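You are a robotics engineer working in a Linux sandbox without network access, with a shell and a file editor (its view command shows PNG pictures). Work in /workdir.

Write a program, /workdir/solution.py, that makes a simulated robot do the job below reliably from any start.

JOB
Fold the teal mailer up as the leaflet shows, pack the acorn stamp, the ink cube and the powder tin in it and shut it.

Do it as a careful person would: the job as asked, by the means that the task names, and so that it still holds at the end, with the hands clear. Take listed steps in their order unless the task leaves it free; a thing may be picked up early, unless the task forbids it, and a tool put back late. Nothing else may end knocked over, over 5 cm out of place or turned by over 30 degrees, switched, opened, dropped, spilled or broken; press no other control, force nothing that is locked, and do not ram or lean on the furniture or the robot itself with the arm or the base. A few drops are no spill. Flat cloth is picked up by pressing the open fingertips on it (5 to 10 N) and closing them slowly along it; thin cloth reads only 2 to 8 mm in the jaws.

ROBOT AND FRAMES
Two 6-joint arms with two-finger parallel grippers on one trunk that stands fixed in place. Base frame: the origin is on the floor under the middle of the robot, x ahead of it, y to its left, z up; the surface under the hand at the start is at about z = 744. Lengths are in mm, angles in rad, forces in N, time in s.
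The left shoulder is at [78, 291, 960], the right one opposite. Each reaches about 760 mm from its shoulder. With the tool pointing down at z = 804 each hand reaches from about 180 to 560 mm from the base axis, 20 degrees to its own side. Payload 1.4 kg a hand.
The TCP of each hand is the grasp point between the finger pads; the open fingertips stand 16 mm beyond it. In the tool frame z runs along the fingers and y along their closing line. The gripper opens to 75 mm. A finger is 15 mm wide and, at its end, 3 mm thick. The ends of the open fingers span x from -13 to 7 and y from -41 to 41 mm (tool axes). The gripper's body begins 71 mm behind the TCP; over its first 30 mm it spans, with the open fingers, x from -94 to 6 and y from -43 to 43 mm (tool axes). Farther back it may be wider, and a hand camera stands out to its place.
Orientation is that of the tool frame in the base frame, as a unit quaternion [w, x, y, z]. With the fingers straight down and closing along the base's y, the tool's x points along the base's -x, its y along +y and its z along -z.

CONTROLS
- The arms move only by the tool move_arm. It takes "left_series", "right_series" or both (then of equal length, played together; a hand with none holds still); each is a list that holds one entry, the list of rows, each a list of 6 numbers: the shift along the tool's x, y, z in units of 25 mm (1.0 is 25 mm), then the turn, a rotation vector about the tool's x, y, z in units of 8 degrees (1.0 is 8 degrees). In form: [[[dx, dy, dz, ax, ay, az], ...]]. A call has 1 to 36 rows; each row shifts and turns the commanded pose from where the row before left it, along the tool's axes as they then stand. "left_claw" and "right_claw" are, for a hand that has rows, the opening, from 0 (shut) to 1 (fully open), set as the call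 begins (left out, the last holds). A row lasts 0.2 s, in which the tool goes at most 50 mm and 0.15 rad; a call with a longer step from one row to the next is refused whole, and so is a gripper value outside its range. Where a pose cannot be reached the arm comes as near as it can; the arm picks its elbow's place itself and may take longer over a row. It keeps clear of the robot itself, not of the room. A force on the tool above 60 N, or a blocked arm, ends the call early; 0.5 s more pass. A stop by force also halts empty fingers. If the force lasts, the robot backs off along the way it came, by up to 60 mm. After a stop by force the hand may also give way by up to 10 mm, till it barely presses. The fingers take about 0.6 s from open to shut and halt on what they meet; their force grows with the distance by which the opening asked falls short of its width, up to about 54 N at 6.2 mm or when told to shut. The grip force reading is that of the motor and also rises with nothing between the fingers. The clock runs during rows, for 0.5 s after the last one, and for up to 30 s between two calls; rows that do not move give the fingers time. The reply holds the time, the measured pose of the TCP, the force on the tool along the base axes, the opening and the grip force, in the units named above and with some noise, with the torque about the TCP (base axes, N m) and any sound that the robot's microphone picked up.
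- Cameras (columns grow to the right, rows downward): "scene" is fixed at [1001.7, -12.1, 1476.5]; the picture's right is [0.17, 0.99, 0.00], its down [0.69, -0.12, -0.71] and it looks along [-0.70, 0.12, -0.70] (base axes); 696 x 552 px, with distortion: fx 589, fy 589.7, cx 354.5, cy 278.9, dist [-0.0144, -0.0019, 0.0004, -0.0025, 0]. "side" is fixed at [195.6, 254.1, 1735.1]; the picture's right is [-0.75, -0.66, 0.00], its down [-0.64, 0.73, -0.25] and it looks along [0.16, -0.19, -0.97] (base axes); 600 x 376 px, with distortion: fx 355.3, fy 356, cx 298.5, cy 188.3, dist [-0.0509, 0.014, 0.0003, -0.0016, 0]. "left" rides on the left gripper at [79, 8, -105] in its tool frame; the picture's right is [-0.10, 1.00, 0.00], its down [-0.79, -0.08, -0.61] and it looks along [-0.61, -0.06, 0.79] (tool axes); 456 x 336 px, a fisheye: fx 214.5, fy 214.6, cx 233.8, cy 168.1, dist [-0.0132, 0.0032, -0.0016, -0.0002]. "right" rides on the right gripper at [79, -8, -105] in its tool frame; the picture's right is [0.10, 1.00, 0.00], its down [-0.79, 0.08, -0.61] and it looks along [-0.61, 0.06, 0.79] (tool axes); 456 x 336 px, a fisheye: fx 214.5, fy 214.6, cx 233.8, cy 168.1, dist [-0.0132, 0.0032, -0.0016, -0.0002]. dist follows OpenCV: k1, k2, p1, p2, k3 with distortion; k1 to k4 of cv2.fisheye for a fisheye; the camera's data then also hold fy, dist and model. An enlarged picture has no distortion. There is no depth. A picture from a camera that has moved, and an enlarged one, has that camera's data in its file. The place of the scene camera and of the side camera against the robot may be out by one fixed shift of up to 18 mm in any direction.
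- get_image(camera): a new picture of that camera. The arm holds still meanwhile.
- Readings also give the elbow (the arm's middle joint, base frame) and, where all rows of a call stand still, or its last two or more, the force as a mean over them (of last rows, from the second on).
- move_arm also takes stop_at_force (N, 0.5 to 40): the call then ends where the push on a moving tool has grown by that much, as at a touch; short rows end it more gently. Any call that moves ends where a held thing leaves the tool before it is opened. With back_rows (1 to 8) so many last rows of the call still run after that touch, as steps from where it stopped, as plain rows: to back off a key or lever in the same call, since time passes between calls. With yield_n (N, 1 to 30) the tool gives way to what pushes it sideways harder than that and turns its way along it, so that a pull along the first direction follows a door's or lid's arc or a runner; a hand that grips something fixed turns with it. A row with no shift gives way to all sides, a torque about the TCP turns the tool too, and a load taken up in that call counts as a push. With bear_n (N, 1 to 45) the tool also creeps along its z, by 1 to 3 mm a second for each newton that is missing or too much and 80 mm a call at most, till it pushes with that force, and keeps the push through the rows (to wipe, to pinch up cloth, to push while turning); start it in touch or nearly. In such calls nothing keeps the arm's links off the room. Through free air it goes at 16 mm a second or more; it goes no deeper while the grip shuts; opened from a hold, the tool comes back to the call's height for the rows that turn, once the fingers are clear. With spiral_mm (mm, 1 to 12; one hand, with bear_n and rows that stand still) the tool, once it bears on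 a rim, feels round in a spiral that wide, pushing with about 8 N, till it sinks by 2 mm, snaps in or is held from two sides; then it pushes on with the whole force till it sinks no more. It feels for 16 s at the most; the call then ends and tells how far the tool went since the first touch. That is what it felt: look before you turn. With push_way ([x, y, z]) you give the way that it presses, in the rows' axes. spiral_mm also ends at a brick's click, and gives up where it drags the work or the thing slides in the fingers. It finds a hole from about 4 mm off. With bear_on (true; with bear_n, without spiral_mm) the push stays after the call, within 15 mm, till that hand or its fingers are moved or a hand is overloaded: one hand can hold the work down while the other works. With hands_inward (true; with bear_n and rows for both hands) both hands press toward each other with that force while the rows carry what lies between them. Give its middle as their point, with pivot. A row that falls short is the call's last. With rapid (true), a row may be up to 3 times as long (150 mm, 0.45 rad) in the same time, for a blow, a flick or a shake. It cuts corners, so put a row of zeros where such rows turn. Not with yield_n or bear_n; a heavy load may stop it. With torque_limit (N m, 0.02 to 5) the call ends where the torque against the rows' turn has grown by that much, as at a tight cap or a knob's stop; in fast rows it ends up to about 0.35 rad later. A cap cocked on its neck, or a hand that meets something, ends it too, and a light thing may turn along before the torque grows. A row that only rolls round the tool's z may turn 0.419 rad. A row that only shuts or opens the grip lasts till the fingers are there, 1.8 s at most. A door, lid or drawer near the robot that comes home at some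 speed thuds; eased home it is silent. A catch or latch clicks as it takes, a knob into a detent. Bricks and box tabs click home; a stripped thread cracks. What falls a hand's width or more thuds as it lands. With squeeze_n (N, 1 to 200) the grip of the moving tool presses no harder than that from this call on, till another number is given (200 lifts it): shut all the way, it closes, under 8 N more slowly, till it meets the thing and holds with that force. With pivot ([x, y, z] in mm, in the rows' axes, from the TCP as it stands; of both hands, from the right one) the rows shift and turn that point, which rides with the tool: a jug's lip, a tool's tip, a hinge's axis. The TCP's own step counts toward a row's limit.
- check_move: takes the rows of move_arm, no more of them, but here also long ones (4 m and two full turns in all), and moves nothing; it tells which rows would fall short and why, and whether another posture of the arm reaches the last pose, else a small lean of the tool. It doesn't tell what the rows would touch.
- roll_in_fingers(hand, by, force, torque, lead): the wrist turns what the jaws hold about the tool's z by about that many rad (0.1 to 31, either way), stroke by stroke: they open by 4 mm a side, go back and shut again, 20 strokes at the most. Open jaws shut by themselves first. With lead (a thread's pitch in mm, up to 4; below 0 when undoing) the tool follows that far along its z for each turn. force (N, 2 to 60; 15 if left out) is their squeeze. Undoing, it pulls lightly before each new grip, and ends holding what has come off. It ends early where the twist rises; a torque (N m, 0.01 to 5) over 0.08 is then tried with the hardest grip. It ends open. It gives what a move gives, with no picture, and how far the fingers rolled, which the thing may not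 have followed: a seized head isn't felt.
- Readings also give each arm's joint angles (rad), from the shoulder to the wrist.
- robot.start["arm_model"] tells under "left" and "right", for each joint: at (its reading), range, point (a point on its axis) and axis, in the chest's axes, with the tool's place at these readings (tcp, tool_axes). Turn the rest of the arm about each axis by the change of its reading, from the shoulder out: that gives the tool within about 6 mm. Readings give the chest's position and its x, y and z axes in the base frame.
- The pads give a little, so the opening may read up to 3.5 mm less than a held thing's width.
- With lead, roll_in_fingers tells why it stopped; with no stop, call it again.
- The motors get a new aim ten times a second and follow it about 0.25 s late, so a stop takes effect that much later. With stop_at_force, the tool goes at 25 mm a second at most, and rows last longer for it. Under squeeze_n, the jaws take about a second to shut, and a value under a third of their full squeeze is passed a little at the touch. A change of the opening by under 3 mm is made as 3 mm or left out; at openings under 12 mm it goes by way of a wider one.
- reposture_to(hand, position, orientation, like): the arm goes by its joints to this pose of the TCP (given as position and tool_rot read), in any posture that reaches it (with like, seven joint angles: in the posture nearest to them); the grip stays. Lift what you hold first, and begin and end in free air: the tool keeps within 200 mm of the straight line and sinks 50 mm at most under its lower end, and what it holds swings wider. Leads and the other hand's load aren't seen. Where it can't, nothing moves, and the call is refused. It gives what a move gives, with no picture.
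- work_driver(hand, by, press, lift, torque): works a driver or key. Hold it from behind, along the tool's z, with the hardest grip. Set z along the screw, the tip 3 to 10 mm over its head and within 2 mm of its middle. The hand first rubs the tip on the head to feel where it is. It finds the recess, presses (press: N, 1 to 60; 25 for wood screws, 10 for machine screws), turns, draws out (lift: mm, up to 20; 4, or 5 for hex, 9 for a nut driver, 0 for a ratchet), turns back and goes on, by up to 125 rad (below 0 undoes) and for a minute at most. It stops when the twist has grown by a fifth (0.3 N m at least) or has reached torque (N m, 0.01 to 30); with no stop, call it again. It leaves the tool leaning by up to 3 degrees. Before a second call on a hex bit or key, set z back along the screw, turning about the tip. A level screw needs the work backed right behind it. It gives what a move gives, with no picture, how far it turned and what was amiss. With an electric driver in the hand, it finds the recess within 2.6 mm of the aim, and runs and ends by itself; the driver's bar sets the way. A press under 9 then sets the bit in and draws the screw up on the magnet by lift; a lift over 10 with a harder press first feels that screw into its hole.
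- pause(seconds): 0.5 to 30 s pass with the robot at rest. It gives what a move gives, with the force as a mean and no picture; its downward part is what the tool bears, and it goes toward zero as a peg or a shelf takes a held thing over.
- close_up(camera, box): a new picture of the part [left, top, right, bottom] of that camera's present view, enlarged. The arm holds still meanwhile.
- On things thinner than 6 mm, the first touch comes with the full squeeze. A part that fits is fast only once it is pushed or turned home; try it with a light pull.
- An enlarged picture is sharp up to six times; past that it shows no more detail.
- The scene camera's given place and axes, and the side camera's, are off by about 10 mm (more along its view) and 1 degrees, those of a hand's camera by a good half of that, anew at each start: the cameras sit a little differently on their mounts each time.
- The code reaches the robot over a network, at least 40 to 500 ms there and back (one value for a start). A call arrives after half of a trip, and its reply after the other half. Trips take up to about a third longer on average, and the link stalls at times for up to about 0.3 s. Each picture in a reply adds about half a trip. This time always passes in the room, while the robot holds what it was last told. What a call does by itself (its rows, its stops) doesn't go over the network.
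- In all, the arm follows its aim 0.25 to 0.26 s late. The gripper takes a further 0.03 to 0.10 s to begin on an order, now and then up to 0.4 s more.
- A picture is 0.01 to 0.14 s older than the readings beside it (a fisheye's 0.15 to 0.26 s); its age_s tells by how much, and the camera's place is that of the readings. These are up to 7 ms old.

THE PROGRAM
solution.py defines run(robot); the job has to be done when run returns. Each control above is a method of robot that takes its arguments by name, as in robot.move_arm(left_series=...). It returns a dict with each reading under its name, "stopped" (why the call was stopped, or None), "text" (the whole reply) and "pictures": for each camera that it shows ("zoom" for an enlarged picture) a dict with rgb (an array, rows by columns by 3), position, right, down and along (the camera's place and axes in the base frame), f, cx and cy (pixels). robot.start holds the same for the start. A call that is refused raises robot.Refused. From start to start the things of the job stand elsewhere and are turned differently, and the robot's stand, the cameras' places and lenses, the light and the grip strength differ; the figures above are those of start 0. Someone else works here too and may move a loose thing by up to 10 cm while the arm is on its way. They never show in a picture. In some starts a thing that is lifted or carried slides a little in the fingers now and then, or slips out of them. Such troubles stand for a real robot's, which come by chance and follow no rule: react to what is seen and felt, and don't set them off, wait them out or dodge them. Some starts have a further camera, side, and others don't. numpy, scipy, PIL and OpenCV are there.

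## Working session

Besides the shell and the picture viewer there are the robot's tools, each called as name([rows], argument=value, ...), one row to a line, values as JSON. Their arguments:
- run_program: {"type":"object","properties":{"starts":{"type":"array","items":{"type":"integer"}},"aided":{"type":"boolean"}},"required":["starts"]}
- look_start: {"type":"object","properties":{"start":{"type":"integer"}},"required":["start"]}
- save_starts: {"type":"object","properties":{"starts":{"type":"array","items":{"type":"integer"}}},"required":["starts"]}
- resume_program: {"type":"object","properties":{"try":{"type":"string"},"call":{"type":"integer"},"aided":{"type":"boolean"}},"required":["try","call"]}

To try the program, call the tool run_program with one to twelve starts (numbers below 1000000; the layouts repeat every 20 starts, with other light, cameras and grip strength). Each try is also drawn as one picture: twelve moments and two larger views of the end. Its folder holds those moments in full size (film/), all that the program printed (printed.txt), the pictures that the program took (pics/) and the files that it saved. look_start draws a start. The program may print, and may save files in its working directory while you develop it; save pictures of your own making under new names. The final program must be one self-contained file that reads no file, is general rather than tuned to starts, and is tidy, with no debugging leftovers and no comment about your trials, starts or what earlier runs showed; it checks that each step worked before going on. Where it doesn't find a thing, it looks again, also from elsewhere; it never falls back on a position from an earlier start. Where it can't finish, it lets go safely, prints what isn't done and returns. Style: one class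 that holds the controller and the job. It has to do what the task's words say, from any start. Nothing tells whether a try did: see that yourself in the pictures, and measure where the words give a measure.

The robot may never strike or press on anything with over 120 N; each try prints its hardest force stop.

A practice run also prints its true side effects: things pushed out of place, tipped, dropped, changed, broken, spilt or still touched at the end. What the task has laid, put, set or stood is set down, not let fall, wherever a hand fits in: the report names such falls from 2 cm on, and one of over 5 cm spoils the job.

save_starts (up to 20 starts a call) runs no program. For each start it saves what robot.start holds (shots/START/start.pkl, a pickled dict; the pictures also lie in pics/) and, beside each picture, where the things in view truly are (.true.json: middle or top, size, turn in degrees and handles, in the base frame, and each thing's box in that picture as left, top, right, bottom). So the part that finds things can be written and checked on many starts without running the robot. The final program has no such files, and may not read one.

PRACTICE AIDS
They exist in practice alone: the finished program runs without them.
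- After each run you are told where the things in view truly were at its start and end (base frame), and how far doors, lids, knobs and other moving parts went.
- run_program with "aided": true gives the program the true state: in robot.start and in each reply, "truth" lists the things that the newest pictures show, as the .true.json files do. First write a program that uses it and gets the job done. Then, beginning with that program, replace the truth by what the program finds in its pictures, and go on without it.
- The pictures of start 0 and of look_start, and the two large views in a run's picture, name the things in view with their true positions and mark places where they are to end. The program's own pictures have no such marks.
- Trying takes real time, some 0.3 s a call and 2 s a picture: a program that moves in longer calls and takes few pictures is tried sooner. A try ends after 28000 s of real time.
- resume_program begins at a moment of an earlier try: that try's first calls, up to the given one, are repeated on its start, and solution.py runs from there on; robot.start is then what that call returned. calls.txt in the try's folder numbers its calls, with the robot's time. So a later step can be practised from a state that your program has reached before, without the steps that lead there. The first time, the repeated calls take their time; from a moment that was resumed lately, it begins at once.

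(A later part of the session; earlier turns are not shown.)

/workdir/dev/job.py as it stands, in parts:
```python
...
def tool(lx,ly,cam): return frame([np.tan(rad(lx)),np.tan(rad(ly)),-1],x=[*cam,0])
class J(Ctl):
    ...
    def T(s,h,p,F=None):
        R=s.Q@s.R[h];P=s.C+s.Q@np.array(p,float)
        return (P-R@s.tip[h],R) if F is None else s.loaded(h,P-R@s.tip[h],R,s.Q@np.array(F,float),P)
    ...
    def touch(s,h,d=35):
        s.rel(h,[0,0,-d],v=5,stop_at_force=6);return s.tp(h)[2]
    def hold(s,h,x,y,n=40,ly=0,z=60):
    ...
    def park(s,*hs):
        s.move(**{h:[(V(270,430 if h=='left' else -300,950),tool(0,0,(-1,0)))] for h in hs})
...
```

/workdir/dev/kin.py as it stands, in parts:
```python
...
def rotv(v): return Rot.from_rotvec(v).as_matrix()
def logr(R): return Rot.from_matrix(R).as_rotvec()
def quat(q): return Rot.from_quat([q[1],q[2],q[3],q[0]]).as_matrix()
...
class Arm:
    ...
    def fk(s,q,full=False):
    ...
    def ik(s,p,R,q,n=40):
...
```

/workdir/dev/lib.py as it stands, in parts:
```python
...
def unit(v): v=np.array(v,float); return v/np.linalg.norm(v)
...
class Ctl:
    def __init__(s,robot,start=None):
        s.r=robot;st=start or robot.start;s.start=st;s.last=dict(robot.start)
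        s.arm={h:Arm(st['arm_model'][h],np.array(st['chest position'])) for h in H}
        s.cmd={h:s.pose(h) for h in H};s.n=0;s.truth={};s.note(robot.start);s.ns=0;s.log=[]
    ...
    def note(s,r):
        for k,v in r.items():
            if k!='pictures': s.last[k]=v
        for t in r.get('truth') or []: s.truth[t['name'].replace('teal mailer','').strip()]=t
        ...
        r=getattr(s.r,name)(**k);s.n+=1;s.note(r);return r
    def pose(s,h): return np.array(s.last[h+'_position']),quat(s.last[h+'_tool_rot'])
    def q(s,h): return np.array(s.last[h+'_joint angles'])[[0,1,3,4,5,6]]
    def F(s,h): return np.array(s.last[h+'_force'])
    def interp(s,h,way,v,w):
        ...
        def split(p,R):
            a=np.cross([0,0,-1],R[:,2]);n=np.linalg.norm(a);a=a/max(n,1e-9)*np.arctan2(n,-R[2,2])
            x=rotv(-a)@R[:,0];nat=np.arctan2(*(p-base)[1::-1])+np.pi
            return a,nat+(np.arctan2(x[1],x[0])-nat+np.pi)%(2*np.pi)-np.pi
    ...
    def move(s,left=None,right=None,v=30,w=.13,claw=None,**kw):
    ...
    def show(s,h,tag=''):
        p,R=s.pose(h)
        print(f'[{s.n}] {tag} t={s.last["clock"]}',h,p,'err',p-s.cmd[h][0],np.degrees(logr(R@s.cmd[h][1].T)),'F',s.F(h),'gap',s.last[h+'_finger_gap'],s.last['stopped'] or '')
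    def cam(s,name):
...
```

```bash
cd /workdir/dev; cat > fitcol.py <<'E'
from lib import *
import re,collections
from scipy.optimize import least_squares
out,A,q0=pickle.load(open('/workdir/runs/019_start14/probe.pkl','rb'))
print(collections.Counter(re.sub(r'[\d., ]+',' ',m) for P,t in out for m in re.findall(r'\(row \d+: ([^;]*)',t) or ['ok']))
def frames(h,q):
    p,R,P,X=A[h].fk(q,True)
    fr=lambda o,a,b:(o,np.column_stack([unit(a),b,np.cross(unit(a),b)]))
    return [fr(P[1],P[2]-P[1],X[1]),fr(P[2],P[3]-P[2],X[1]),fr(P[3],X[4],X[1]),(p,R)]
D=[];B=[];OK=[]
for P,t in out:
    m=re.findall(r'\(row (\d+): ([^;]*); short by ([\d.]+)',t)
    k,why,sh=min(m,key=lambda x:int(x[0])) if m else (len(list(P.values())[0]),'ok',0);k=int(k);F={}
    if k<2: continue
    step=max(np.linalg.norm(P[h][k-1][0]-P[h][k-2][0]) for h in P);f=np.clip(float(sh)/step,0,1)
    for h in P:
        q=q0[h]
        for x in P[h][:k]: q1=q;q,_=A[h].ik(*x,q)
        F[h]=frames(h,q+(q1-q)*f)
    if 'other' in why and len(F)==2: D.append(F)
    elif 'body' in why and len(F)==1: B.append(F)
    elif why=='ok' and len(F)==2: OK.append(F)
pickle.dump((D,B,OK),open('/workdir/v/col.pkl','wb'));print(len(D),len(B),len(OK))
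E
python fitcol.py; cat > col.py <<'E'
import numpy as np
# link, end a, end b, radius a, radius b
CAP=[(0,(0,0,0),(264,0,0),40,40),(1,(0,0,0),(60,0,45),42,42),(1,(60,0,45),(252,0,0),36,36),(2,(0,0,0),(45,0,-70),34,32),(2,(0,0,-70),(50,0,-70),32,32),
 (3,(-44,0,-165),(-44,0,-95),32,32),(3,(-80,-30,-72),(-80,30,-72),15,15),(3,(-8,-30,-72),(-8,30,-72),15,15),(3,(-44,-30,-74),(-44,30,-74),15,15),
 (3,(-20,0,-125),(88,0,-120),8,18),(3,(0,39,14),(-12,45,-55),4,18),(3,(0,-39,14),(-12,-45,-55),4,18),(3,(0,39,14),(-75,45,-60),4,15),(3,(0,-39,14),(-75,-45,-60),4,15)]
def spheres(F,n=9,gap=75):
    t=np.linspace(0,1,n)[:,None];P=[];r=[]
    for i,(l,a,b,ra,rb) in enumerate(CAP):
        o,R=F[l];x=np.array(a)*(1-t)+np.array(b)*t
        if i>=10: x[:,1]-=np.sign(x[:,1])*(75-gap)/2
        P.append(o+x@R.T);r.append(ra+(rb-ra)*t[:,0])
    return np.array(P),np.array(r)
def pairs(a,b):
    d=np.linalg.norm(a[0][:,None,:,None]-b[0][None,:,None,:],axis=-1)-a[1][:,None,:,None]-b[1][None,:,None,:]
    return d.min((2,3))
if __name__=='__main__':
    import pickle,collections
    D,B,OK=pickle.load(open('/workdir/v/col.pkl','rb'));g=collections.defaultdict(list)
    for F in D:
        d=pairs(spheres(F['left']),spheres(F['right']));g[tuple(sorted(map(int,np.unravel_index(d.argmin(),d.shape))))].append(round(d.min()))
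    for k in sorted(g): print(k,sorted(g[k]))
    print('ok',sorted(round(pairs(spheres(F['left']),spheres(F['right'])).min()) for F in OK))
    from scipy.optimize import least_squares
    S=[spheres(list(F.values())[0]) for F in B]
    def res(v): return [(np.hypot(np.maximum(P[3:,:,0]-v[0],0),np.maximum(np.abs(P[3:,:,2]-v[1])-25,0))-r[3:]).min()-20 for P,r in S]
    v=least_squares(res,[130,860],loss='soft_l1',f_scale=3);print(v.x,np.sort(np.round(v.fun)))
E
python col.py
```

```text
Counter({'the arm would meet the other arm': 259, "the arm would meet the robot's body": 77, 'ok': 53})
132 59 52
(2, 4) [28]
(2, 9) [59]
(4, 6) [4, 50]
(4, 9) [-11, -5, 5, 10, 11]
(4, 10) [16]
(4, 12) [12, 22]
(5, 6) [-40, -36, -26, 21, 40]
(5, 9) [-25, -22, -19, -15, -11, -11, -6, -1, 0, 26]
(5, 10) [-31, -25, -24]
(5, 11) [-24]
(5, 12) [-31, -31, 4, 19]
(5, 13) [-33, -23, -18, 34, 73]
(6, 6) [8, 54]
(6, 7) [-21]
(6, 10) [-26, -22, -21, -12, -10, -5, -1]
(6, 11) [-22, -15, 16, 30, 58]
(6, 12) [-25, -22, -22, -5, 11, 16, 19, 20, 27, 30]
(6, 13) [-21, -19, -15, -14, -12, -5, 0, 0, 3, 4, 8, 13, 14, 17, 23]
(7, 11) [0, 5]
(7, 12) [-22]
(7, 13) [-13, -12]
(8, 9) [-23, -21, -5]
(8, 10) [-27, -19, -17]
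(8, 11) [-31, -23, -14]
(8, 13) [-20]
(9, 9) [-18]
(9, 10) [-17, -15, -14]
(9, 11) [-18]
(9, 12) [18]
(10, 10) [-24, 2]
(10, 12) [-21, -10, -2]
(10, 13) [-30, -26]
(11, 11) [-1, 5, 6]
(11, 12) [-11, -10, -1, 6, 26]
(11, 13) [-21, -19, -18, -1, 5, 27]
(12, 12) [-21, -10, -5, -1]
(12, 13) [-9, -5, 13]
(13, 13) [-19, 1, 36]
ok [-65, -63, -59, -52, -46, -44, -44, -44, -44, -42, -42, -42, -39, -38, -38, -36, -34, -33, -31, -30, -29, -27, -27, -25, -25, -23, -23, -23, -22, -21, -21, -19, -18, -17, -14, -12, -11, -11, -11, -10, -7, -4, -3, -2, -1, 1, 8, 11, 17, 21, 29, 43]
[149.50066153 820.35078214] [-34. -33. -32.  -8.  -7.  -6.  -5.  -5.  -5.  -5.  -4.  -4.  -4.  -4.
  -4.  -3.  -3.  -3.  -3.  -3.  -3.  -3.  -3.  -3.  -2.  -2.  -2.  -2.
  -2.  -1.  -1.  -1.  -1.  -1.  -1.  -0.   1.   1.   4.  10.  13.  14.
  18.  18.  24.  28.  31.  36.  38.  40.  40.  41.  42.  48.  49.  59.
  61.  67.  67.]
```

```bash
cd /workdir/dev; python - <<'E'
from col import *
import pickle
np.set_printoptions(linewidth=200,precision=0,suppress=True)
D,B,OK=pickle.load(open('/workdir/v/col.pkl','rb'))
d=np.array([pairs(spheres(F['left']),spheres(F['right'])) for F in OK]).min(0)
print(np.minimum(d,d.T))
out,A,q0=pickle.load(open('/workdir/runs/019_start14/probe.pkl','rb'))
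for P,t in out[1:6]: print(len(P['left']),t)
E
```

```text
[[149.  91.  34.  44.  62.  94. 125. 160. 144. 147. 165. 162. 127. 154.]
 [ 91.  45.  -5.  -6.   1.  54. 141. 148. 140. 115. 176. 155. 140. 144.]
 [ 34.  -5. -65. -63. -59. -50.   8.  43.  37. -21.  43.  60.  16.  32.]
 [ 44.  -6. -63. -56. -58. -48.  10.  20.  23. -44.  39.  42.  18.  33.]
 [ 62.   1. -59. -58.   5. -42.  20. -15.   6. -31.  12.  20.  32.  25.]
 [ 94.  54. -50. -48. -42. -45. -38. -44. -42. -44. -42. -30. -42. -19.]
 [125. 141.   8.  10.  20. -38. -15. -21. -19. -14. -11.  -7. -18. -27.]
 [160. 148.  43.  20. -15. -44. -21. -23. -26. -25. -23. -27. -18. -23.]
 [144. 140.  37.  23.   6. -42. -19. -26. -18. -13. -21. -15. -24.  -6.]
 [147. 115. -21. -44. -31. -44. -14. -25. -13. -29. -21. -22. -16. -22.]
 [165. 176.  43.  39.  12. -42. -11. -23. -21. -21.  -4. -17. -27. -11.]
 [162. 155.  60.  42.  20. -30.  -7. -27. -15. -22. -17. -15. -16. -13.]
 [127. 140.  16.  18.  32. -42. -18. -18. -24. -16. -27. -16. -12. -11.]
 [154. 144.  32.  33.  25. -19. -27. -23.  -6. -22. -11. -13. -11.  -3.]]
25 left hand would fall short: row 20, 21 (row 20: the arm would meet the other arm; short by 18.0 mm and 0.035 rad; another posture of the arm reaches the last pose)
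right hand would fall short: row 20, 21 (row 20: the arm would meet the other arm; short by 7.0 mm and 0.017 rad; another posture of the arm reaches the last pose)
28 left hand would fall short: row 22 (row 22: the arm would meet the other arm; short by 11.0 mm and 0.017 rad; another posture of the arm reaches the last pose)
right hand would fall short: row 22 (row 22: the arm would meet the other arm; short by 7.0 mm and 0.052 rad; another posture of the arm reaches the last pose)
32 left hand would fall short: row 26 (row 26: the arm would meet the other arm; short by 7.0 mm and 0.052 rad; another posture of the arm reaches the last pose)
right hand would fall short: row 25, 26, 27 (row 25: the arm would meet the other arm; short by 7.0 mm and 0.017 rad; another posture of the arm reaches the last pose)
26 left hand would fall short: row 20, 21 (row 20: the arm would meet the other arm; short by 14.0 mm and 0.017 rad; another posture of the arm reaches the last pose)
right hand would fall short: row 20, 21 (row 20: the arm would meet the other arm; short by 9.0 mm and 0.035 rad; another posture of the arm reaches the last pose)
36 right hand would fall short: row 28, 29, 30, 31, 32, 33, 34, 35, 36 (row 28: the arm would meet the robot's body; short by 4.0 mm and 0.035 rad; no clear posture reaches the last pose from here)
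```

```bash
cd /workdir; cat > dev/exp.py <<'E'
from job import *
def run(robot):
    c=J(robot);c.park(*H);rng=np.random.default_rng(0);out=[]
    def path(h,f):
        k=1 if h=='left' else -1
        while 1:
            a=rng.uniform(0,6.3);R=tool(rng.uniform(-15,45),k*rng.uniform(-45,15),(np.cos(a),np.sin(a)))
            w=c.interp(h,[(f(),R)],16,.1);q=c.q(h);e=0
            for x in w: q,e1=c.arm[h].ik(*x,q);e=max(e,e1)
            if e<.5 and len(w)<=36: break
        p,R=c.cmd[h];rows=[]
        for p1,R1 in w: rows.append(np.r_[R.T@(p1-p)/25,np.degrees(logr(R.T@R1))/8].tolist());p,R=p1,R1
        return w,robot.check_move(**{h+'_series':[rows]})['text']
    for i in range(16):
        while 1:
            w,t=path('right',lambda:V(rng.uniform(280,450),rng.uniform(20,180),rng.uniform(800,850)))
            if 'every' in t: break
        c.move(right=w);c.cmd['right']=c.pose('right')
        for j in range(14):
            w,t=path('left',lambda:c.pose('right')[0]+V(rng.uniform(-150,70),rng.uniform(-100,0),rng.uniform(-60,90)))
            out.append(({'left':w},t,c.q('right')))
    pickle.dump((out,c.arm,{h:c.q(h) for h in H}),open('probe.pkl','wb'))
E
cd dev; sed -i "s/019_start14/020_start14/; s/for P,t in out for/for P,t,_ in out for/; s/^for P,t in out:/for P,t,qr in out:/; s/k=int(k);F={}/k=int(k);F={'right':frames('right',qr)}/" fitcol.py; cp ../v/col.pkl ../v/col0.pkl; sed -i "s/^pickle.dump((D,B,OK)/B=pickle.load(open('..\/v\/col0.pkl','rb'))[1];pickle.dump((D,B,OK)/" fitcol.py
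```

```text
(no output)
```

run_program(starts=[14], aided=true)

```text
start 14: the program ran to its end; ended at 104 s after 259 calls; force stops 0; side effects: none; picture: runs/020_start14/film.png
truly, at the start (base frame, mm): teal mailer middle [374.0, 121.0, 737.0], turned -84.0 degrees; acorn stamp middle [485.0, -214.0, 753.0], turned 34.0 degrees; teal mailer inside top [378.0, 121.0, 738.0], turned -84.0 degrees; ink cube middle [522.0, -275.0, 751.0], turned 20.0 degrees; powder tin middle [549.0, -341.0, 752.0], turned 38.0 degrees; teal mailer front wall middle [292.0, 112.0, 737.0], turned to 0.0 degrees (shut 90.0, open 0.0); teal mailer right front ear middle [305.0, -3.0, 737.0], turned to -0.0 degrees (shut 90.0, open 0.0); teal mailer right outer wall middle [387.0, -3.0, 737.0], turned to -0.0 degrees (shut 90.0, open 0.0); teal mailer back wall middle [457.0, 130.0, 737.0], turned to -0.0 degrees (shut 90.0, open 0.0); teal mailer right wall top middle [390.0, -36.0, 737.0], turned to 0.0 degrees (shut 90.0, open 0.0); teal mailer left front ear middle [280.0, 228.0, 737.0], turned to -0.0 degrees (shut 90.0, open 0.0); teal mailer left outer wall middle [361.0, 245.0, 737.0], turned to -0.0 degrees (shut 90.0, open 0.0); teal mailer right back ear middle [467.0, 14.0, 737.0], turned to 0.0 degrees (shut 90.0, open 0.0); teal mailer right inner wall middle [394.0, -67.0, 737.0], turned to 0.0 degrees (shut 90.0, open 0.0); teal mailer left wall top middle [357.0, 277.0, 737.0], turned to 0.0 degrees (shut 90.0, open 0.0); teal mailer left back ear middle [443.0, 245.0, 737.0], turned to 0.0 degrees (shut 90.0, open 0.0)
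truly, at the end (base frame, mm): teal mailer middle [374.0, 121.0, 737.0], turned -84.0 degrees; acorn stamp middle [485.0, -214.0, 753.0], turned 34.0 degrees; teal mailer inside top [378.0, 121.0, 738.0], turned -84.0 degrees; ink cube middle [522.0, -275.0, 751.0], turned 20.0 degrees; powder tin middle [549.0, -341.0, 752.0], turned 38.0 degrees; teal mailer right front ear middle [305.0, -3.0, 737.0], turned to -0.0 degrees (shut 90.0, open 0.0); teal mailer front wall middle [292.0, 112.0, 737.0], turned to 0.0 degrees (shut 90.0, open 0.0); teal mailer right outer wall middle [387.0, -3.0, 737.0], turned to -0.0 degrees (shut 90.0, open 0.0); teal mailer right wall top middle [390.0, -36.0, 737.0], turned to 0.0 degrees (shut 90.0, open 0.0); teal mailer right inner wall middle [394.0, -67.0, 737.0], turned to 0.0 degrees (shut 90.0, open 0.0); teal mailer right back ear middle [467.0, 14.0, 737.0], turned to 0.0 degrees (shut 90.0, open 0.0); teal mailer back wall middle [457.0, 130.0, 737.0], turned to -0.0 degrees (shut 90.0, open 0.0); teal mailer left front ear middle [280.0, 228.0, 737.0], turned to -0.0 degrees (shut 90.0, open 0.0); teal mailer left outer wall middle [361.0, 245.0, 737.0], turned to -0.0 degrees (shut 90.0, open 0.0); teal mailer left inner wall middle [354.0, 309.0, 737.0], turned to 0.0 degrees (shut 90.0, open 0.0); teal mailer left wall top middle [357.0, 277.0, 737.0], turned to 0.0 degrees (shut 90.0, open 0.0)
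truly, parts that move: teal mailer front wall turns from 90 (shut) to 0 (open) degrees: 0 at the start, 0 to 0 on the way, 0 at the end; teal mailer right front ear turns from 90 (shut) to 0 (open) degrees: -0 at the start, -0 to -0 on the way, -0 at the end; teal mailer right outer wall turns from 90 (shut) to 0 (open) degrees: -0 at the start, -0 to -0 on the way, -0 at the end; teal mailer back wall turns from 90 (shut) to 0 (open) degrees: -0 at the start, -0 to -0 on the way, -0 at the end; teal mailer right wall top turns from 90 (shut) to 0 (open) degrees: 0 at the start, 0 to 0 on the way, 0 at the end; teal mailer left front ear turns from 90 (shut) to 0 (open) degrees: -0 at the start, -0 to -0 on the way, -0 at the end; teal mailer left outer wall turns from 90 (shut) to 0 (open) degrees: -0 at the start, -0 to -0 on the way, -0 at the end; teal mailer right back ear turns from 90 (shut) to 0 (open) degrees: 0 at the start, 0 to 0 on the way, 0 at the end
```

```bash
cd /workdir/dev; python fitcol.py; python col.py
```

```text
Counter({'the arm would meet the other arm': 177, 'ok': 29, "the arm would meet the robot's body": 18})
177 59 29
(4, 9) [11]
(5, 6) [-38, -27, -27, -21, 17, 48, 57, 63]
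(5, 9) [-20, -17, -15, -14, -8]
(5, 11) [-47, -30, -5, 3, 58, 63, 65]
(5, 12) [-42, -22]
(5, 13) [-27, -19, 9, 10, 36, 36, 38, 49, 50, 53, 56, 57, 58, 62, 64, 67, 73, 73, 74, 74, 75]
(6, 6) [-22, -8]
(6, 7) [-26, -23, -23]
(6, 9) [-25, 1]
(6, 10) [-17, -4]
(6, 11) [-17, -16, 3, 28]
(6, 12) [-25, -22, 20]
(6, 13) [-27, -19, -18, -17, -17, -12, -10, -5, -5, 9, 10, 21, 24, 29, 31, 33, 53, 58, 59, 66]
(7, 8) [-19]
(7, 9) [-27, -20, -4]
(7, 10) [-30, -26, -19, 7]
(7, 11) [-27, -25, -21, -9, 19, 35]
(7, 12) [-22, -22, -21, -20, -17]
(7, 13) [-20, -16, -14, -2, 4, 10, 16, 20, 54]
(8, 9) [-19, -11]
(8, 11) [-22, -13, -4, 2]
(8, 12) [3]
(8, 13) [-20]
(9, 9) [-21]
(9, 10) [-20, -16, -8]
(9, 11) [-17, -5, 3, 24, 57]
(9, 13) [-22, -18, -15, -13, -12, -12, -10, -9, 3, 4, 6, 10, 11, 21, 23, 36, 51, 61]
(10, 11) [-29, -28, -9, 17, 18, 50, 64]
(10, 12) [-18, -3, 46]
(10, 13) [-21, -13, -13, -1, 25, 53, 65]
(11, 11) [-17]
(11, 12) [-22, -10, 35, 60, 71]
(12, 12) [-18, -13, -13, -9, 32]
(12, 13) [-22, -16, -5, -2, 0]
(13, 13) [1]
ok [-31, -28, -27, -26, -24, -24, -23, -21, -19, -18, -18, -17, -17, -17, -16, -15, -15, -13, -10, -9, -6, -4, -3, -3, 8, 21, 22, 43, 63]
[149.50066153 820.35078214] [-34. -33. -32.  -8.  -7.  -6.  -5.  -5.  -5.  -5.  -4.  -4.  -4.  -4.
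  -4.  -3.  -3.  -3.  -3.  -3.  -3.  -3.  -3.  -3.  -2.  -2.  -2.  -2.
  -2.  -1.  -1.  -1.  -1.  -1.  -1.  -0.   1.   1.   4.  10.  13.  14.
  18.  18.  24.  28.  31.  36.  38.  40.  40.  41.  42.  48.  49.  59.
  61.  67.  67.]
```

```bash
cd /workdir/dev; python - <<'E'
from col import *
import pickle
np.set_printoptions(linewidth=220,precision=0,suppress=True)
D,B,OK=pickle.load(open('/workdir/v/col.pkl','rb'))
rows=[]
for F in D:
    (p,R),(p2,R2)=F['left'][3],F['right'][3]
    d=pairs(spheres(F['left']),spheres(F['right']))
    rows.append([d.min(),*np.unravel_index(d.argmin(),d.shape),np.linalg.norm(p-p2),*(R2.T@(p-p2)),*(R.T@(p2-p))])
rows=np.array(rows);rows=rows[np.argsort(rows[:,0])]
print(rows[::8]);print(rows[-22:])
print(np.sort(rows[:,3]))
print(np.sort([np.linalg.norm(F['left'][3][0]-F['right'][3][0]) for F in OK]))
E
```

```text
[[ -47.   11.    5.   61.  -27.   35.  -42.  -43.   -4.   43.]
 [ -27.    5.    6.   44.  -34.  -25.   13.   36.  -20.  -18.]
 [ -25.   11.    7.   44.   38.   -0.  -21.  -22.  -30.   23.]
 [ -22.   11.   12.   54.    2.   52.  -12.   23.  -42.   25.]
 [ -21.   13.   10.  102.  -18.  100.    7.  -65.  -71.   33.]
 [ -19.   13.    5.   80.  -79.   -8.   -7.  -29.  -46.   58.]
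 [ -18.   12.   10.   98.   15.   92.  -28.  -16.   87.   42.]
 [ -17.    6.   10.   78.   58.  -51.   11.  -70.    0.  -33.]
 [ -14.    9.    5.   64.  -48.  -43.   -3.   52.   17.   33.]
 [ -12.   13.    9.   43.   -7.   39.  -17.    7.  -36.   21.]
 [  -9.   11.    7.   95.  -27.   71.  -58.   58.  -41.   63.]
 [  -5.   13.   12.  128. -126.   17.    9. -109.   -8.   66.]
 [  -1.   13.   10.  124.  -32.  119.    9.  -99.  -61.   42.]
 [   3.   13.    9.  181.  125.  -41. -124.  -63. -141.   94.]
 [  10.   13.    9.  185.  101.   57. -144. -104.   -8.  152.]
 [  17.    6.    5.  182.  -42.  157.  -83. -174.   11.   52.]
 [  24.   11.    9.  173.   95.   72. -126.  -14. -100.  141.]
 [  35.   11.    7.  155.   42.   96. -113.  -16.  -83.  130.]
 [  49.   13.    5.  192.   48.  155. -103. -136. -115.   73.]
 [  56.   13.    5.  236. -213.  -64.  -77. -197.  -83.   99.]
 [  60.   11.   12.  201.  -63.  150. -119.   48. -157.  117.]
 [  65.   13.   10.  190.   67.  148.  -99.  -96. -136.   92.]
 [  75.   13.    5.  277.  -97.  204. -160. -188. -185.   84.]]
[[  57.   11.    9.  178.   50.  113. -129.  -68. -105.  127.]
 [  58.   11.    5.  235.  -29.  172. -158.  -49. -224.   55.]
 [  58.   13.    5.  210.   50.  171. -110. -169.  -69.  103.]
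 [  58.   13.    6.  211. -187.  -84.  -50. -125. -104.  134.]
 [  59.   13.    6.  210. -175. -102.  -53. -139.  -83.  133.]
 [  60.   11.   12.  201.  -63.  150. -119.   48. -157.  117.]
 [  61.   13.    9.  215.   82.  179.  -88. -206.  -28.   57.]
 [  62.   13.    5.  214.   51.  174. -114. -192.  -38.   87.]
 [  63.    6.    5.  192.   33.  160. -100. -145.   19.  124.]
 [  63.   11.    5.  218.  -50.  169. -130.  -15. -196.   96.]
 [  64.   11.   10.  190.   28.  151. -112.   31. -171.   77.]
 [  64.   13.    5.  213.   59.  169. -116. -184.  -52.   94.]
 [  65.   11.    5.  243.  -41.  174. -164.  -71. -217.   84.]
 [  65.   13.   10.  190.   67.  148.  -99.  -96. -136.   92.]
 [  66.   13.    6.  230. -206.  -84.  -59. -173.  -97.  117.]
 [  67.   13.    5.  254.  -85.  188. -149. -142. -185.  102.]
 [  71.   11.   12.  215.  -70.  149. -139.   47. -154.  144.]
 [  73.   13.    5.  261.  -96.  197. -141. -181. -166.   88.]
 [  73.   13.    5.  261. -111.  177. -156. -185. -119.  141.]
 [  74.   13.    5.  265.  -78.  204. -150. -166. -189.   84.]
 [  74.   13.    5.  273.  -59.  194. -183. -123. -218.  109.]
 [  75.   13.    5.  277.  -97.  204. -160. -188. -185.   84.]]
[  9.  23.  29.  30.  34.  36.  39.  40.  42.  43.  43.  44.  44.  44.  44.  45.  47.  49.  49.  51.  53.  54.  54.  56.  56.  61.  61.  63.  63.  64.  64.  64.  64.  65.  66.  66.  67.  69.  70.  72.  76.  77.  78.
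  78.  78.  79.  80.  80.  82.  83.  85.  85.  86.  88.  89.  91.  94.  95.  97.  98.  99. 100. 101. 102. 102. 102. 104. 105. 105. 108. 110. 111. 111. 115. 116. 119. 120. 120. 122. 123. 124. 124. 124. 128. 128. 130.
 130. 131. 131. 131. 132. 132. 133. 134. 135. 137. 137. 138. 139. 140. 140. 141. 142. 144. 145. 147. 149. 150. 151. 151. 152. 152. 154. 154. 154. 154. 155. 155. 159. 159. 160. 160. 161. 162. 163. 164. 165. 168. 171.
 172. 173. 174. 175. 177. 178. 181. 181. 182. 183. 183. 185. 185. 185. 187. 190. 190. 191. 192. 192. 192. 193. 195. 201. 201. 206. 206. 210. 210. 211. 213. 214. 215. 215. 218. 230. 230. 235. 236. 243. 250. 251. 254.
 261. 261. 265. 273. 277.]
[ 13.  46.  47.  48.  50.  52.  53.  54.  58.  61.  76.  79.  79.  80.  95. 100. 104. 104. 107. 108. 111. 112. 116. 118. 136. 149. 154. 162. 167.]
```

```bash
cd /workdir/dev; python - <<'E'
from col import *
import pickle
from scipy.optimize import least_squares
np.set_printoptions(linewidth=220,precision=0,suppress=True)
D,B,OK=pickle.load(open('/workdir/v/col.pkl','rb'))
t=np.linspace(0,1,25)[:,None]
def segs(F,v):
    p,R=F[3];w=p+R@[v[0],0,v[1]];e=F[1][0];q=p+R@[v[2],0,v[3]];w2=p+R@[v[7],0,v[8]]
    return e+(w-e)*t,w2+(q-w2)*t
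sd=lambda a,b:np.linalg.norm(a[:,None]-b[None],axis=-1).min()
def dist(F,v):
    a,b=segs(F['left'],v),segs(F['right'],v)
    return np.array([sd(a[0],b[0])-v[4],min(sd(a[0],b[1]),sd(a[1],b[0]))-v[5],sd(a[1],b[1])-v[6]])
for x0 in([0,-170,0,0,90,80,50,0,-170],[-44,-170,-44,-60,90,80,50,-44,-170],[0,-100,0,-30,90,80,50,0,-100]):
    r=least_squares(lambda v:[dist(F,v).min() for F in D]+[min(0,dist(F,v).min()) for F in OK],np.array(x0)+.1,loss='soft_l1',f_scale=3,diff_step=None,max_nfev=40)
    print(r.x,np.percentile(r.fun[:len(D)],[0,5,25,50,75,95,100]),np.bincount([dist(F,r.x).argmin() for F in D]))
E
```

```text
[ -60. -218.  -19.  103.  114.  153.   16.  -37. -152.] [-39. -21.  -8.   1.  14.  32.  50.] [  0 155  22]
[ -56. -211.  -14.  -68.  146.  159.   62.  -31.  -77.] [-49. -26.  -8.   1.  12.  25.  42.] [ 32 128  17]
[ -57. -215.  -16.   41.  146.  163.   21.  -28.  -76.] [-45. -24.  -8.   1.   9.  25.  50.] [ 31 128  18]
```

```bash
cd /workdir/dev; cat > fit2.py <<'E'
from col import *
import pickle
from scipy.optimize import least_squares
np.set_printoptions(linewidth=220,precision=0,suppress=True)
D,B,OK=pickle.load(open('/workdir/v/col.pkl','rb'));n=len(D)
L=[1,1,1,2,2,2,3,3,3,3,3,3]
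x0=np.array([[40,0,30,45],[130,0,30,45],[220,0,10,45],[0,0,0,45],[40,0,-70,40],[0,0,-70,40],[-44,0,-130,35],[-44,30,-75,25],[-44,-30,-75,25],[80,0,-120,15],[-20,40,-30,15],[-20,-40,-30,15]],float)
G={h:(np.array([[F[h][l][0] for l in L] for F in D+OK]),np.array([[F[h][l][1] for l in L] for F in D+OK])) for h in('left','right')}
def dist(v):
    v=v.reshape(-1,4);a,b=[o+np.einsum('nlij,lj->nli',R,v[:,:3]) for o,R in G.values()]
    return (np.linalg.norm(a[:,:,None]-b[:,None],axis=-1)-v[:,3,None]-v[:,3]).reshape(len(a),-1)
def res(v,T):
    d=dist(v);m=d.min(1);m=m-T*np.log(np.exp((m[:,None]-d)/T).sum(1));m[n:]=np.minimum(m[n:],0);return np.r_[m,(v-x0.ravel())*.02]
best=[];rng=np.random.default_rng(0)
for i in range(10):
    v=(x0+rng.normal(size=x0.shape)*15).ravel()
    for T in(20,8,3,.5): r=least_squares(res,v,args=(T,),loss='soft_l1',f_scale=3,max_nfev=25);v=r.x
    best.append((r.cost,i,v,r.fun))
c,_,v,f=min(best);print(v.reshape(-1,4),np.percentile(f[:n],[0,5,25,50,75,95,100]));k=np.bincount(dist(v)[:n].argmin(1),minlength=144).reshape(12,12);print(k)
E
python fit2.py
```

```text
[[  40.    0.   30.   45.]
 [ 277.  -11.  -15.   17.]
 [ 285.   26.   -9.   42.]
 [ -70.    5.   77.   47.]
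 [  63.   13.  -79.   26.]
 [ -25.  -97.  -90.   -3.]
 [  11.  -45.  -54.    4.]
 [ -80.   41.  -77.    5.]
 [ -73.  -41.  -59.   13.]
 [  81.   14. -128.    9.]
 [   4.   58.  -69.   18.]
 [ -18.  -83.   40.   20.]] [-14.  -6.  -2.   0.   2.   7.  13.]
[[ 0  0  0  0  0  0  0  0  0  0  0  0]
 [ 0  0  0  6  0  0  0  0  0  0  0  0]
 [ 0  0  0  0  0  0  0  0  0  0  0  0]
 [ 0  0  0  0  0  0  0  0  0  0  0  0]
 [ 0  0 11 41  0  0  0  0  0  2  0  0]
 [ 0  0  8  7  0  0  0  0  0  0  1  0]
 [ 0  0  0 10  0  0  0  0  0  0  2  0]
 [ 0  0  2 11  0  0  0  0  0  0  3  0]
 [ 0  0  3 39  0  0  0  2  4  1  5  0]
 [ 0  0  0  3  0  0  0  0  0  0  1  0]
 [ 0  0  1  0  0  0  0  0  0  1  1  0]
 [ 0  0  0  1  0  0  3  0  1  1  4  2]]
```

```bash
cd /workdir/dev; python - <<'E'
s=open('fitcol.py').read()
s=s.replace("    fr=lambda","    X=X*np.sign([1,X[1]@np.cross([0,0,1],P[1]-P[0]),1,1,X[4]@(P[4]-P[3]),1])[:,None]\n    fr=lambda")
open('fitcol.py','w').write(s)
E
python fitcol.py; python fit2.py
```

```text
Counter({'the arm would meet the other arm': 177, 'ok': 29, "the arm would meet the robot's body": 18})
177 59 29
[[  40.   -0.   30.   45.]
 [ 147.   13.   46.   53.]
 [ 266.    2.   -1.   48.]
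 [ -34.  -66.  -76.  -16.]
 [  71.    6.  -87.   28.]
 [  70.    1.  -66.   33.]
 [ -45.   -2. -157.   33.]
 [ -93.   30.  -57.    1.]
 [ -80.  -48.  -53.   19.]
 [ 103.   -4. -132.    5.]
 [  -1.   78.  -92.    6.]
 [  -8.  -48.  -61.   19.]] [-15.  -5.  -1.  -0.   2.   8.  14.]
[[ 0  0  0  0  0  0  0  0  0  0  0  0]
 [ 0  0  0  0  0  0  0  0  0  0  0  0]
 [ 0  0  0  0  1  2  0  0  0  0  0  0]
 [ 0  0  0  0  1  0  0  0  0  0  0  0]
 [ 0  0  9  0  4 15  0  0  0  1  0  0]
 [ 0  1  6  0  4 13  0  0  0  0  0  0]
 [ 0  0  0  0 11  1  0  0  0  4  2  0]
 [ 0  0  0  0 10  1  0  0  1  0  0  0]
 [ 0  0  2  0 32  4  6  0  3  1  8  1]
 [ 0  0  1  0  0  1  2  0  0  0  0  0]
 [ 0  0  0  0  0  0  0  0  0  0  0  0]
 [ 0  0  0  0 14  3  3  3  3  0  3  0]]
```

```bash
cd /workdir/dev; sed -i "s/(2,(0,0,-70),(50,0,-70),32,32)/(2,(0,0,-72),(72,0,-74),30,33)/; s/(1,(60,0,45),(252,0,0),36,36)/(1,(60,0,45),(256,0,0),42,44)/" col.py
python - <<'E'
s=open('fitcol.py').read()
s=s.replace("print(collections","o2,_,_=pickle.load(open('/workdir/runs/019_start14/probe.pkl','rb'));out+=[(P,t,None) for P,t in o2[200:]]\nprint(collections")
s=s.replace("F={'right':frames('right',qr)}","F={} if qr is None or 'body' in why else {'right':frames('right',qr)}").replace("B=pickle.load(open('../v/col0.pkl','rb'))[1];","")
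open('fitcol.py','w').write(s)
E
python fitcol.py; python col.py | tail -22;python - <<'E'
from col import *
import pickle
np.set_printoptions(linewidth=220,precision=0,suppress=True)
D,B,OK=pickle.load(open('/workdir/v/col.pkl','rb'))
for F in B[:18:2]+B[18::6]:
    F=list(F.values())[0];print(F[3][0],F[3][1][:,2]*100,F[3][1][:,0]*100,F[1][0],F[2][0])
E
```

```text
Counter({'the arm would meet the other arm': 177, "the arm would meet the robot's body": 77, 'ok': 30})
177 77 29
(8, 9) [-19, -11]
(8, 11) [-22, -13, -4, 2]
(8, 13) [-20]
(9, 9) [-21]
(9, 10) [-20, -16, -8]
(9, 11) [-17, -5, 3]
(9, 13) [-22, -18, -15, -13, -12, -12, -10, -9, 6, 10, 11]
(10, 11) [-29, -28, -9]
(10, 12) [-18, -3]
(10, 13) [-21, -13, -13, -1]
(11, 11) [-17]
(11, 12) [-22]
(12, 12) [-18, -13, -13, -9]
(12, 13) [-22, -16, -5, -2]
(13, 13) [1]
ok [-31, -28, -27, -26, -24, -24, -23, -21, -19, -18, -18, -17, -17, -17, -16, -15, -15, -13, -10, -9, -6, -4, -3, -3, 8, 21, 22, 43, 63]
[149.51583836 820.85984554] [-34. -33. -32. -15.  -9.  -7.  -7.  -7.  -7.  -6.  -5.  -5.  -5.  -5.
  -5.  -5.  -4.  -4.  -4.  -4.  -4.  -4.  -4.  -3.  -3.  -3.  -3.  -3.
  -3.  -3.  -3.  -3.  -2.  -2.  -2.  -2.  -2.  -2.  -2.  -1.  -1.  -1.
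  -1.  -1.  -0.   1.   1.   1.   4.   4.   5.   6.  10.  13.  14.  18.
  18.  24.  24.  28.  30.  31.  36.  38.  39.  40.  41.  42.  48.  48.
  58.  59.  61.  64.  67.  67.  83.]
[190. 199. 901.] [ 10. -52. -85.] [-61.  64. -47.] [ -58.  335. 1182.] [ 179.  264. 1133.]
[218. 248. 854.] [ 37.   2. -93.] [ -1. 100.   2.] [ -13.  376. 1192.] [ 143.  214. 1079.]
[281. 145. 839.] [ 52.   4. -86.] [36. 90. 26.] [  80.  266. 1223.] [ 170.  115. 1041.]
[177.  68. 881.] [ 10. -12. -99.] [-97. -25.  -7.] [  63.  296. 1223.] [ 196.  108. 1121.]
[208. 223. 849.] [-13. -33. -94.] [ 10.  93. -34.] [  19.  316. 1216.] [ 225.  237. 1094.]
[207. 170. 865.] [ -1. -43. -90.] [ 28.  86. -42.] [  -9.  348. 1202.] [ 182.  215. 1105.]
[229. 175. 824.] [  -8.    4. -100.] [55. 84. -1.] [  89.  269. 1223.] [ 223.  126. 1063.]
[282. 130. 826.] [ 59. -12. -80.] [-79.  12. -60.] [  61.  299. 1223.] [ 190.  172. 1048.]
[276. 123. 827.] [ 30.  -6. -95.] [47. 88.  9.] [  87.  262. 1222.] [ 197.  109. 1054.]
[227. 382. 877.] [ 27.  -8. -96.] [-85. -48. -20.] [  21.  271. 1215.] [ 209.  409. 1119.]
[216. 394. 805.] [-15.  18. -97.] [-18. -97. -15.] [  93.  319. 1223.] [ 251.  408. 1047.]
[204. 378. 848.] [-13.   5. -99.] [-55.  82.  12.] [  54.  299. 1223.] [ 260.  334. 1080.]
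[219. 307. 867.] [ -4. -12. -99.] [-100.   -7.    5.] [  53.  299. 1222.] [ 273.  331. 1104.]
[198. 387. 880.] [  4. -32. -95.] [-60. -77.  24.] [  81.  324. 1224.] [ 229.  486. 1099.]
[153. 416. 835.] [ 19. -38. -91.] [-86. -51.   4.] [  85.  350. 1221.] [ 169.  521. 1055.]
[198. 355. 868.] [ -8.  -8. -99.] [-96. -25.   9.] [  54.  298. 1223.] [ 260.  382. 1103.]
[192. 349. 832.] [ -2. -34. -94.] [-93. -33.  14.] [  95.  324. 1223.] [ 249.  430. 1054.]
[ 214. -254.  899.] [   8.   -2. -100.] [-99. -10.  -8.] [   7. -316. 1213.] [ 239. -248. 1142.]
[ 197. -346.  867.] [ -9.   9. -99.] [-74.  66.  12.] [  54. -297. 1223.] [ 253. -393. 1100.]
```

```bash
cd /workdir/dev
cat > dry.py <<'E'
"""offline kinematic dry run: dry.py x y yaw [stages]"""
import sys,io,contextlib,traceback
from lib import *
import col
def frames(A,q):
    p,R,P,X=A.fk(q,True)
    X=X*np.sign([1,X[1]@np.cross([0,0,1],P[1]-P[0]),1,1,X[4]@(P[4]-P[3]),1])[:,None]
    fr=lambda o,a,b:(o,np.column_stack([unit(a),b,np.cross(unit(a),b)]))
    return [fr(P[1],P[2]-P[1],X[1]),fr(P[2],P[3]-P[2],X[1]),fr(P[3],X[4],X[1]),(p,R)]
class Fake:
    Refused=ValueError
    def __init__(s,x,y,yaw,z=737):
        s.start=pickle.load(open('/workdir/shots/14/start.pkl','rb'));s.z=z;s.warn=[]
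        s.start['truth']=[dict(name='teal mailer',centre=[x,y,z],yaw=yaw,tilt=0)]
        s.A={h:Arm(s.start['arm_model'][h],np.array(s.start['chest position'])) for h in H}
        s.P={h:(np.array(s.start[h+'_position']),quat(s.start[h+'_tool_rot'])) for h in H}
        s.q={h:s.A[h].at for h in H};s.g={h:75 for h in H}
    def rep(s,stop=None):
        r=dict(s.start,stopped=stop,text='')
        for h in H:
            r[h+'_position']=s.P[h][0];r[h+'_tool_rot']=np.roll(Rot.from_matrix(s.P[h][1]).as_quat(),1);r[h+'_joint angles']=np.insert(s.q[h],2,0);r[h+'_finger_gap']=s.g[h]
        return r
    def move_arm(s,**k):
        hs=[h for h in H if h+'_series' in k];stop=None;w=dict(ik=0,arm=99,plate=99,table=99,j=9)
        for h in hs: s.g[h]=75*k.get(h+'_claw',s.g[h]/75)
        for i in range(len(k[hs[0]+'_series'][0])):
            for h in hs:
                r=np.array(k[h+'_series'][0][i]);p,R=s.P[h];s.P[h]=p+R@r[:3]*25,R@rotv(np.radians(r[3:]*8))
                assert np.linalg.norm(r[:3])<=2 and np.radians(np.linalg.norm(r[3:])*8)<=.15
                s.q[h],e=s.A[h].ik(*s.P[h],s.q[h])
                if e>w['ik']: w['ik']=e;w['q']=h[0]+str(np.round(s.q[h],2).tolist())
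                if 'stop_at_force' in k and min((s.P[h][0]+s.P[h][1]@[0,y*s.g[h]/2,16])[2] for y in(-1,1))<s.z+3: stop='touch'
            S={h:col.spheres(frames(s.A[h],s.q[h]),6,s.g[h]) for h in H}
            d=col.pairs(*S.values())[:10,:10]
            if d.min()<w['arm']: w['arm']=d.min();w['pair']=tuple(map(int,np.unravel_index(d.argmin(),d.shape)))
            for h in hs:
                P,r=S[h];w['plate']=min(w['plate'],(np.hypot(np.maximum(P[3:,:,0]-160,0),np.maximum(np.abs(P[3:,:,2]-835)-35,0))-r[3:]).min(),(np.linalg.norm(P[4:,:,:2]-s.A[h].pt[0,:2],axis=-1)-r[4:]).min()-65)
                w['table']=min(w['table'],(P[3:10,:,2]-r[3:10]).min()-s.z)
            if stop: break
        m=[f'ik {w["ik"]:.0f} {w["q"]}']*bool(w['ik']>1) if 'q' in w else []
        m+=[f'arm {w["arm"]:.0f} {w.get("pair")}']*bool(w['arm']<15)+[f'{n} {w[n]:.0f}' for n in('plate','table') if w[n]<10]
        if m: s.warn.append(' '.join(f'{f.name}:{f.lineno}' for f in traceback.extract_stack() if 'job' in f.filename and f.name not in('to','run'))+'  '+', '.join(m))
        return s.rep(stop)
    def __getattr__(s,n): return lambda **k:dict(s.rep(),pictures=dict(s.start['pictures'],zoom=s.start['pictures']['scene']))
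if __name__=='__main__':
    import job
    os.makedirs('/tmp/dry',exist_ok=True);os.chdir('/tmp/dry')
    for a in sys.argv[1:]:
        f=Fake(*map(float,a.split(',')))
        with contextlib.redirect_stdout(io.StringIO()): job.run(f)
        print('##',a);print('\n'.join(f.warn))
E
echo "from job import run" > exp.py; python dry.py 374,121,-84 330,50,-90 420,150,-90 420,150,-70
```

```text
## 374,121,-84
back1:41 lift:34  arm -32 (4, 2)
back1:41 lift:35  arm -30 (4, 2)
back1:42 hold:21  arm -9 (4, 2)
back1:42 hold:21 touch:18  arm -7 (4, 2)
back1:42 hold:22  arm -6 (4, 2)
back2:47  arm 10 (4, 2)
back3:52 arc:44  plate 4
back3:52 arc:44  plate 0
back3:53 arc:44  plate 0
front1:56 lift:28  arm -14 (4, 2)
front1:56 lift:28 touch:18  arm 10 (4, 2)
front1:56 lift:29  arm -12 (4, 2)
front1:56 lift:34  arm -43 (4, 2)
front1:56 lift:35  arm -40 (4, 2)
front2:59  plate -13
front2:61 arc:60  plate -5
front2:61 arc:60  arm -5 (6, 6)
front2:61 arc:60  arm -11 (6, 6)
front2:61 arc:60  arm -13 (6, 8)
front2:61 arc:60  arm -13 (6, 8)
front2:61 arc:60  arm -12 (6, 8)
## 330,50,-90
back1:41 lift:28  plate 4
back1:41 lift:28 touch:18  plate 4
back1:41 lift:29  plate 4
back1:41 lift:34  arm 3 (4, 2)
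back1:41 lift:35  arm 5 (4, 2), plate 1
back1:42  plate 6
back1:42 hold:21  arm 3 (4, 2)
back1:42 hold:21 touch:18  arm 2 (4, 2)
back1:42 hold:22  arm 2 (4, 2)
back2:47  arm 6 (4, 2)
back3:52 arc:44  plate -18
back3:52 arc:44  plate -18
back3:53 arc:44  plate -18
front1:56 lift:28  arm -3 (4, 2), plate 4
front1:56 lift:28 touch:18  plate 4
front1:56 lift:29  arm -4 (4, 2), plate 4
front1:56 lift:34  arm -31 (4, 2)
front1:56 lift:35  arm -29 (4, 2), plate 1
front2:59  plate -32
front2:61 arc:60  plate -32
front2:61 arc:60  plate -11
front2:61 arc:60  arm -5 (6, 6)
front2:61 arc:60  arm -11 (6, 6)
front2:61 arc:60  arm -13 (6, 8)
front2:61 arc:60  arm -13 (6, 8)
front2:61 arc:60  arm -12 (6, 8), plate -1
front2:61  plate -5
## 420,150,-90
back1:41 lift:34  arm -21 (4, 2)
back1:41 lift:35  arm -21 (4, 2)
back1:42 hold:21  arm 2 (4, 2)
back1:42 hold:21 touch:18  arm 12 (4, 2)
back2:47  ik 28 l[-0.24, 1.37, 0.53, 1.21, 0.83, -0.16]
back2:48  ik 23 l[-0.21, 1.43, 0.53, 1.13, 0.83, -0.13]
back2:49 arc:44  ik 16 l[-0.15, 1.43, 0.51, 1.1, 0.83, -0.04]
front1:56 lift:28  arm -21 (4, 2)
front1:56 lift:28 touch:18  arm -5 (4, 2)
front1:56 lift:29  arm -32 (4, 2)
front1:56 lift:34  arm -48 (4, 2)
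front1:56 lift:35  arm -47 (4, 2)
front2:61 arc:60  arm -5 (6, 6)
front2:61 arc:60  arm -11 (6, 6)
front2:61 arc:60  arm -13 (6, 8)
front2:61 arc:60  arm -13 (6, 8)
front2:61 arc:60  arm -12 (6, 8)
## 420,150,-70
back1:40 hold:21  ik 46 r[0.64, 1.48, 0.12, 1.29, 0.99, -1.2]
back1:40 hold:21 touch:18  ik 42 r[0.64, 1.57, 0.12, 1.21, 0.99, -1.2]
back1:40 hold:22  ik 42 r[0.64, 1.59, 0.12, 1.19, 0.99, -1.2]
back1:41 lift:28  arm -43 (4, 2)
back1:41 lift:28 touch:18  arm -10 (4, 2)
back1:41 lift:29  arm -11 (4, 2)
back1:41 lift:34  arm -64 (4, 2)
back1:41 lift:35  arm -62 (4, 2)
back1:42 unhold:24  ik 44 r[0.64, 1.52, 0.12, 1.26, 0.99, -1.2], arm -39 (4, 2)
back1:42  arm -38 (4, 2)
back1:42 hold:21  ik 331 r[0.68, 2.06, 0.03, 1.54, 0.99, -1.2], arm -20 (4, 2), table -150
back1:42 hold:21 touch:18  ik 288 r[0.7, 2.06, 0.03, 1.54, 0.99, -1.18], table -150
back1:42 hold:22  ik 282 r[0.7, 2.06, 0.03, 1.54, 0.99, -1.18], table -150
back3:51 unhold:24  ik 309 r[0.7, 2.06, 0.03, 1.54, 0.99, -1.19], table -150
back3:51 hold:21  ik 304 r[0.65, 2.06, 0.03, 1.54, 0.98, -1.25], table -152
back3:51 hold:21 touch:18  ik 255 r[0.44, 2.06, 0.03, 1.54, 0.95, -1.5], table -152
back3:51 hold:22  ik 248 r[0.44, 2.06, 0.03, 1.54, 0.95, -1.5], table -152
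front1:55 unhold:24  ik 279 r[0.44, 2.06, 0.03, 1.54, 0.95, -1.51], table -152
front1:55 hold:21  ik 355 r[0.7, 2.06, 0.03, 1.54, 1.04, -1.2], table -152
front1:55 hold:21 touch:18  ik 322 r[0.7, 2.06, 0.03, 1.54, 1.04, -1.19], table -150
front1:55 hold:22  ik 316 r[0.7, 2.06, 0.03, 1.54, 1.04, -1.19], table -150
front1:56 lift:28  arm -6 (6, 2)
front1:56 lift:28 touch:18  arm -10 (6, 2)
front1:56 lift:29  arm -17 (6, 2)
front1:56 lift:34  arm -14 (6, 2)
front1:56 lift:35  arm -2 (6, 2)
```

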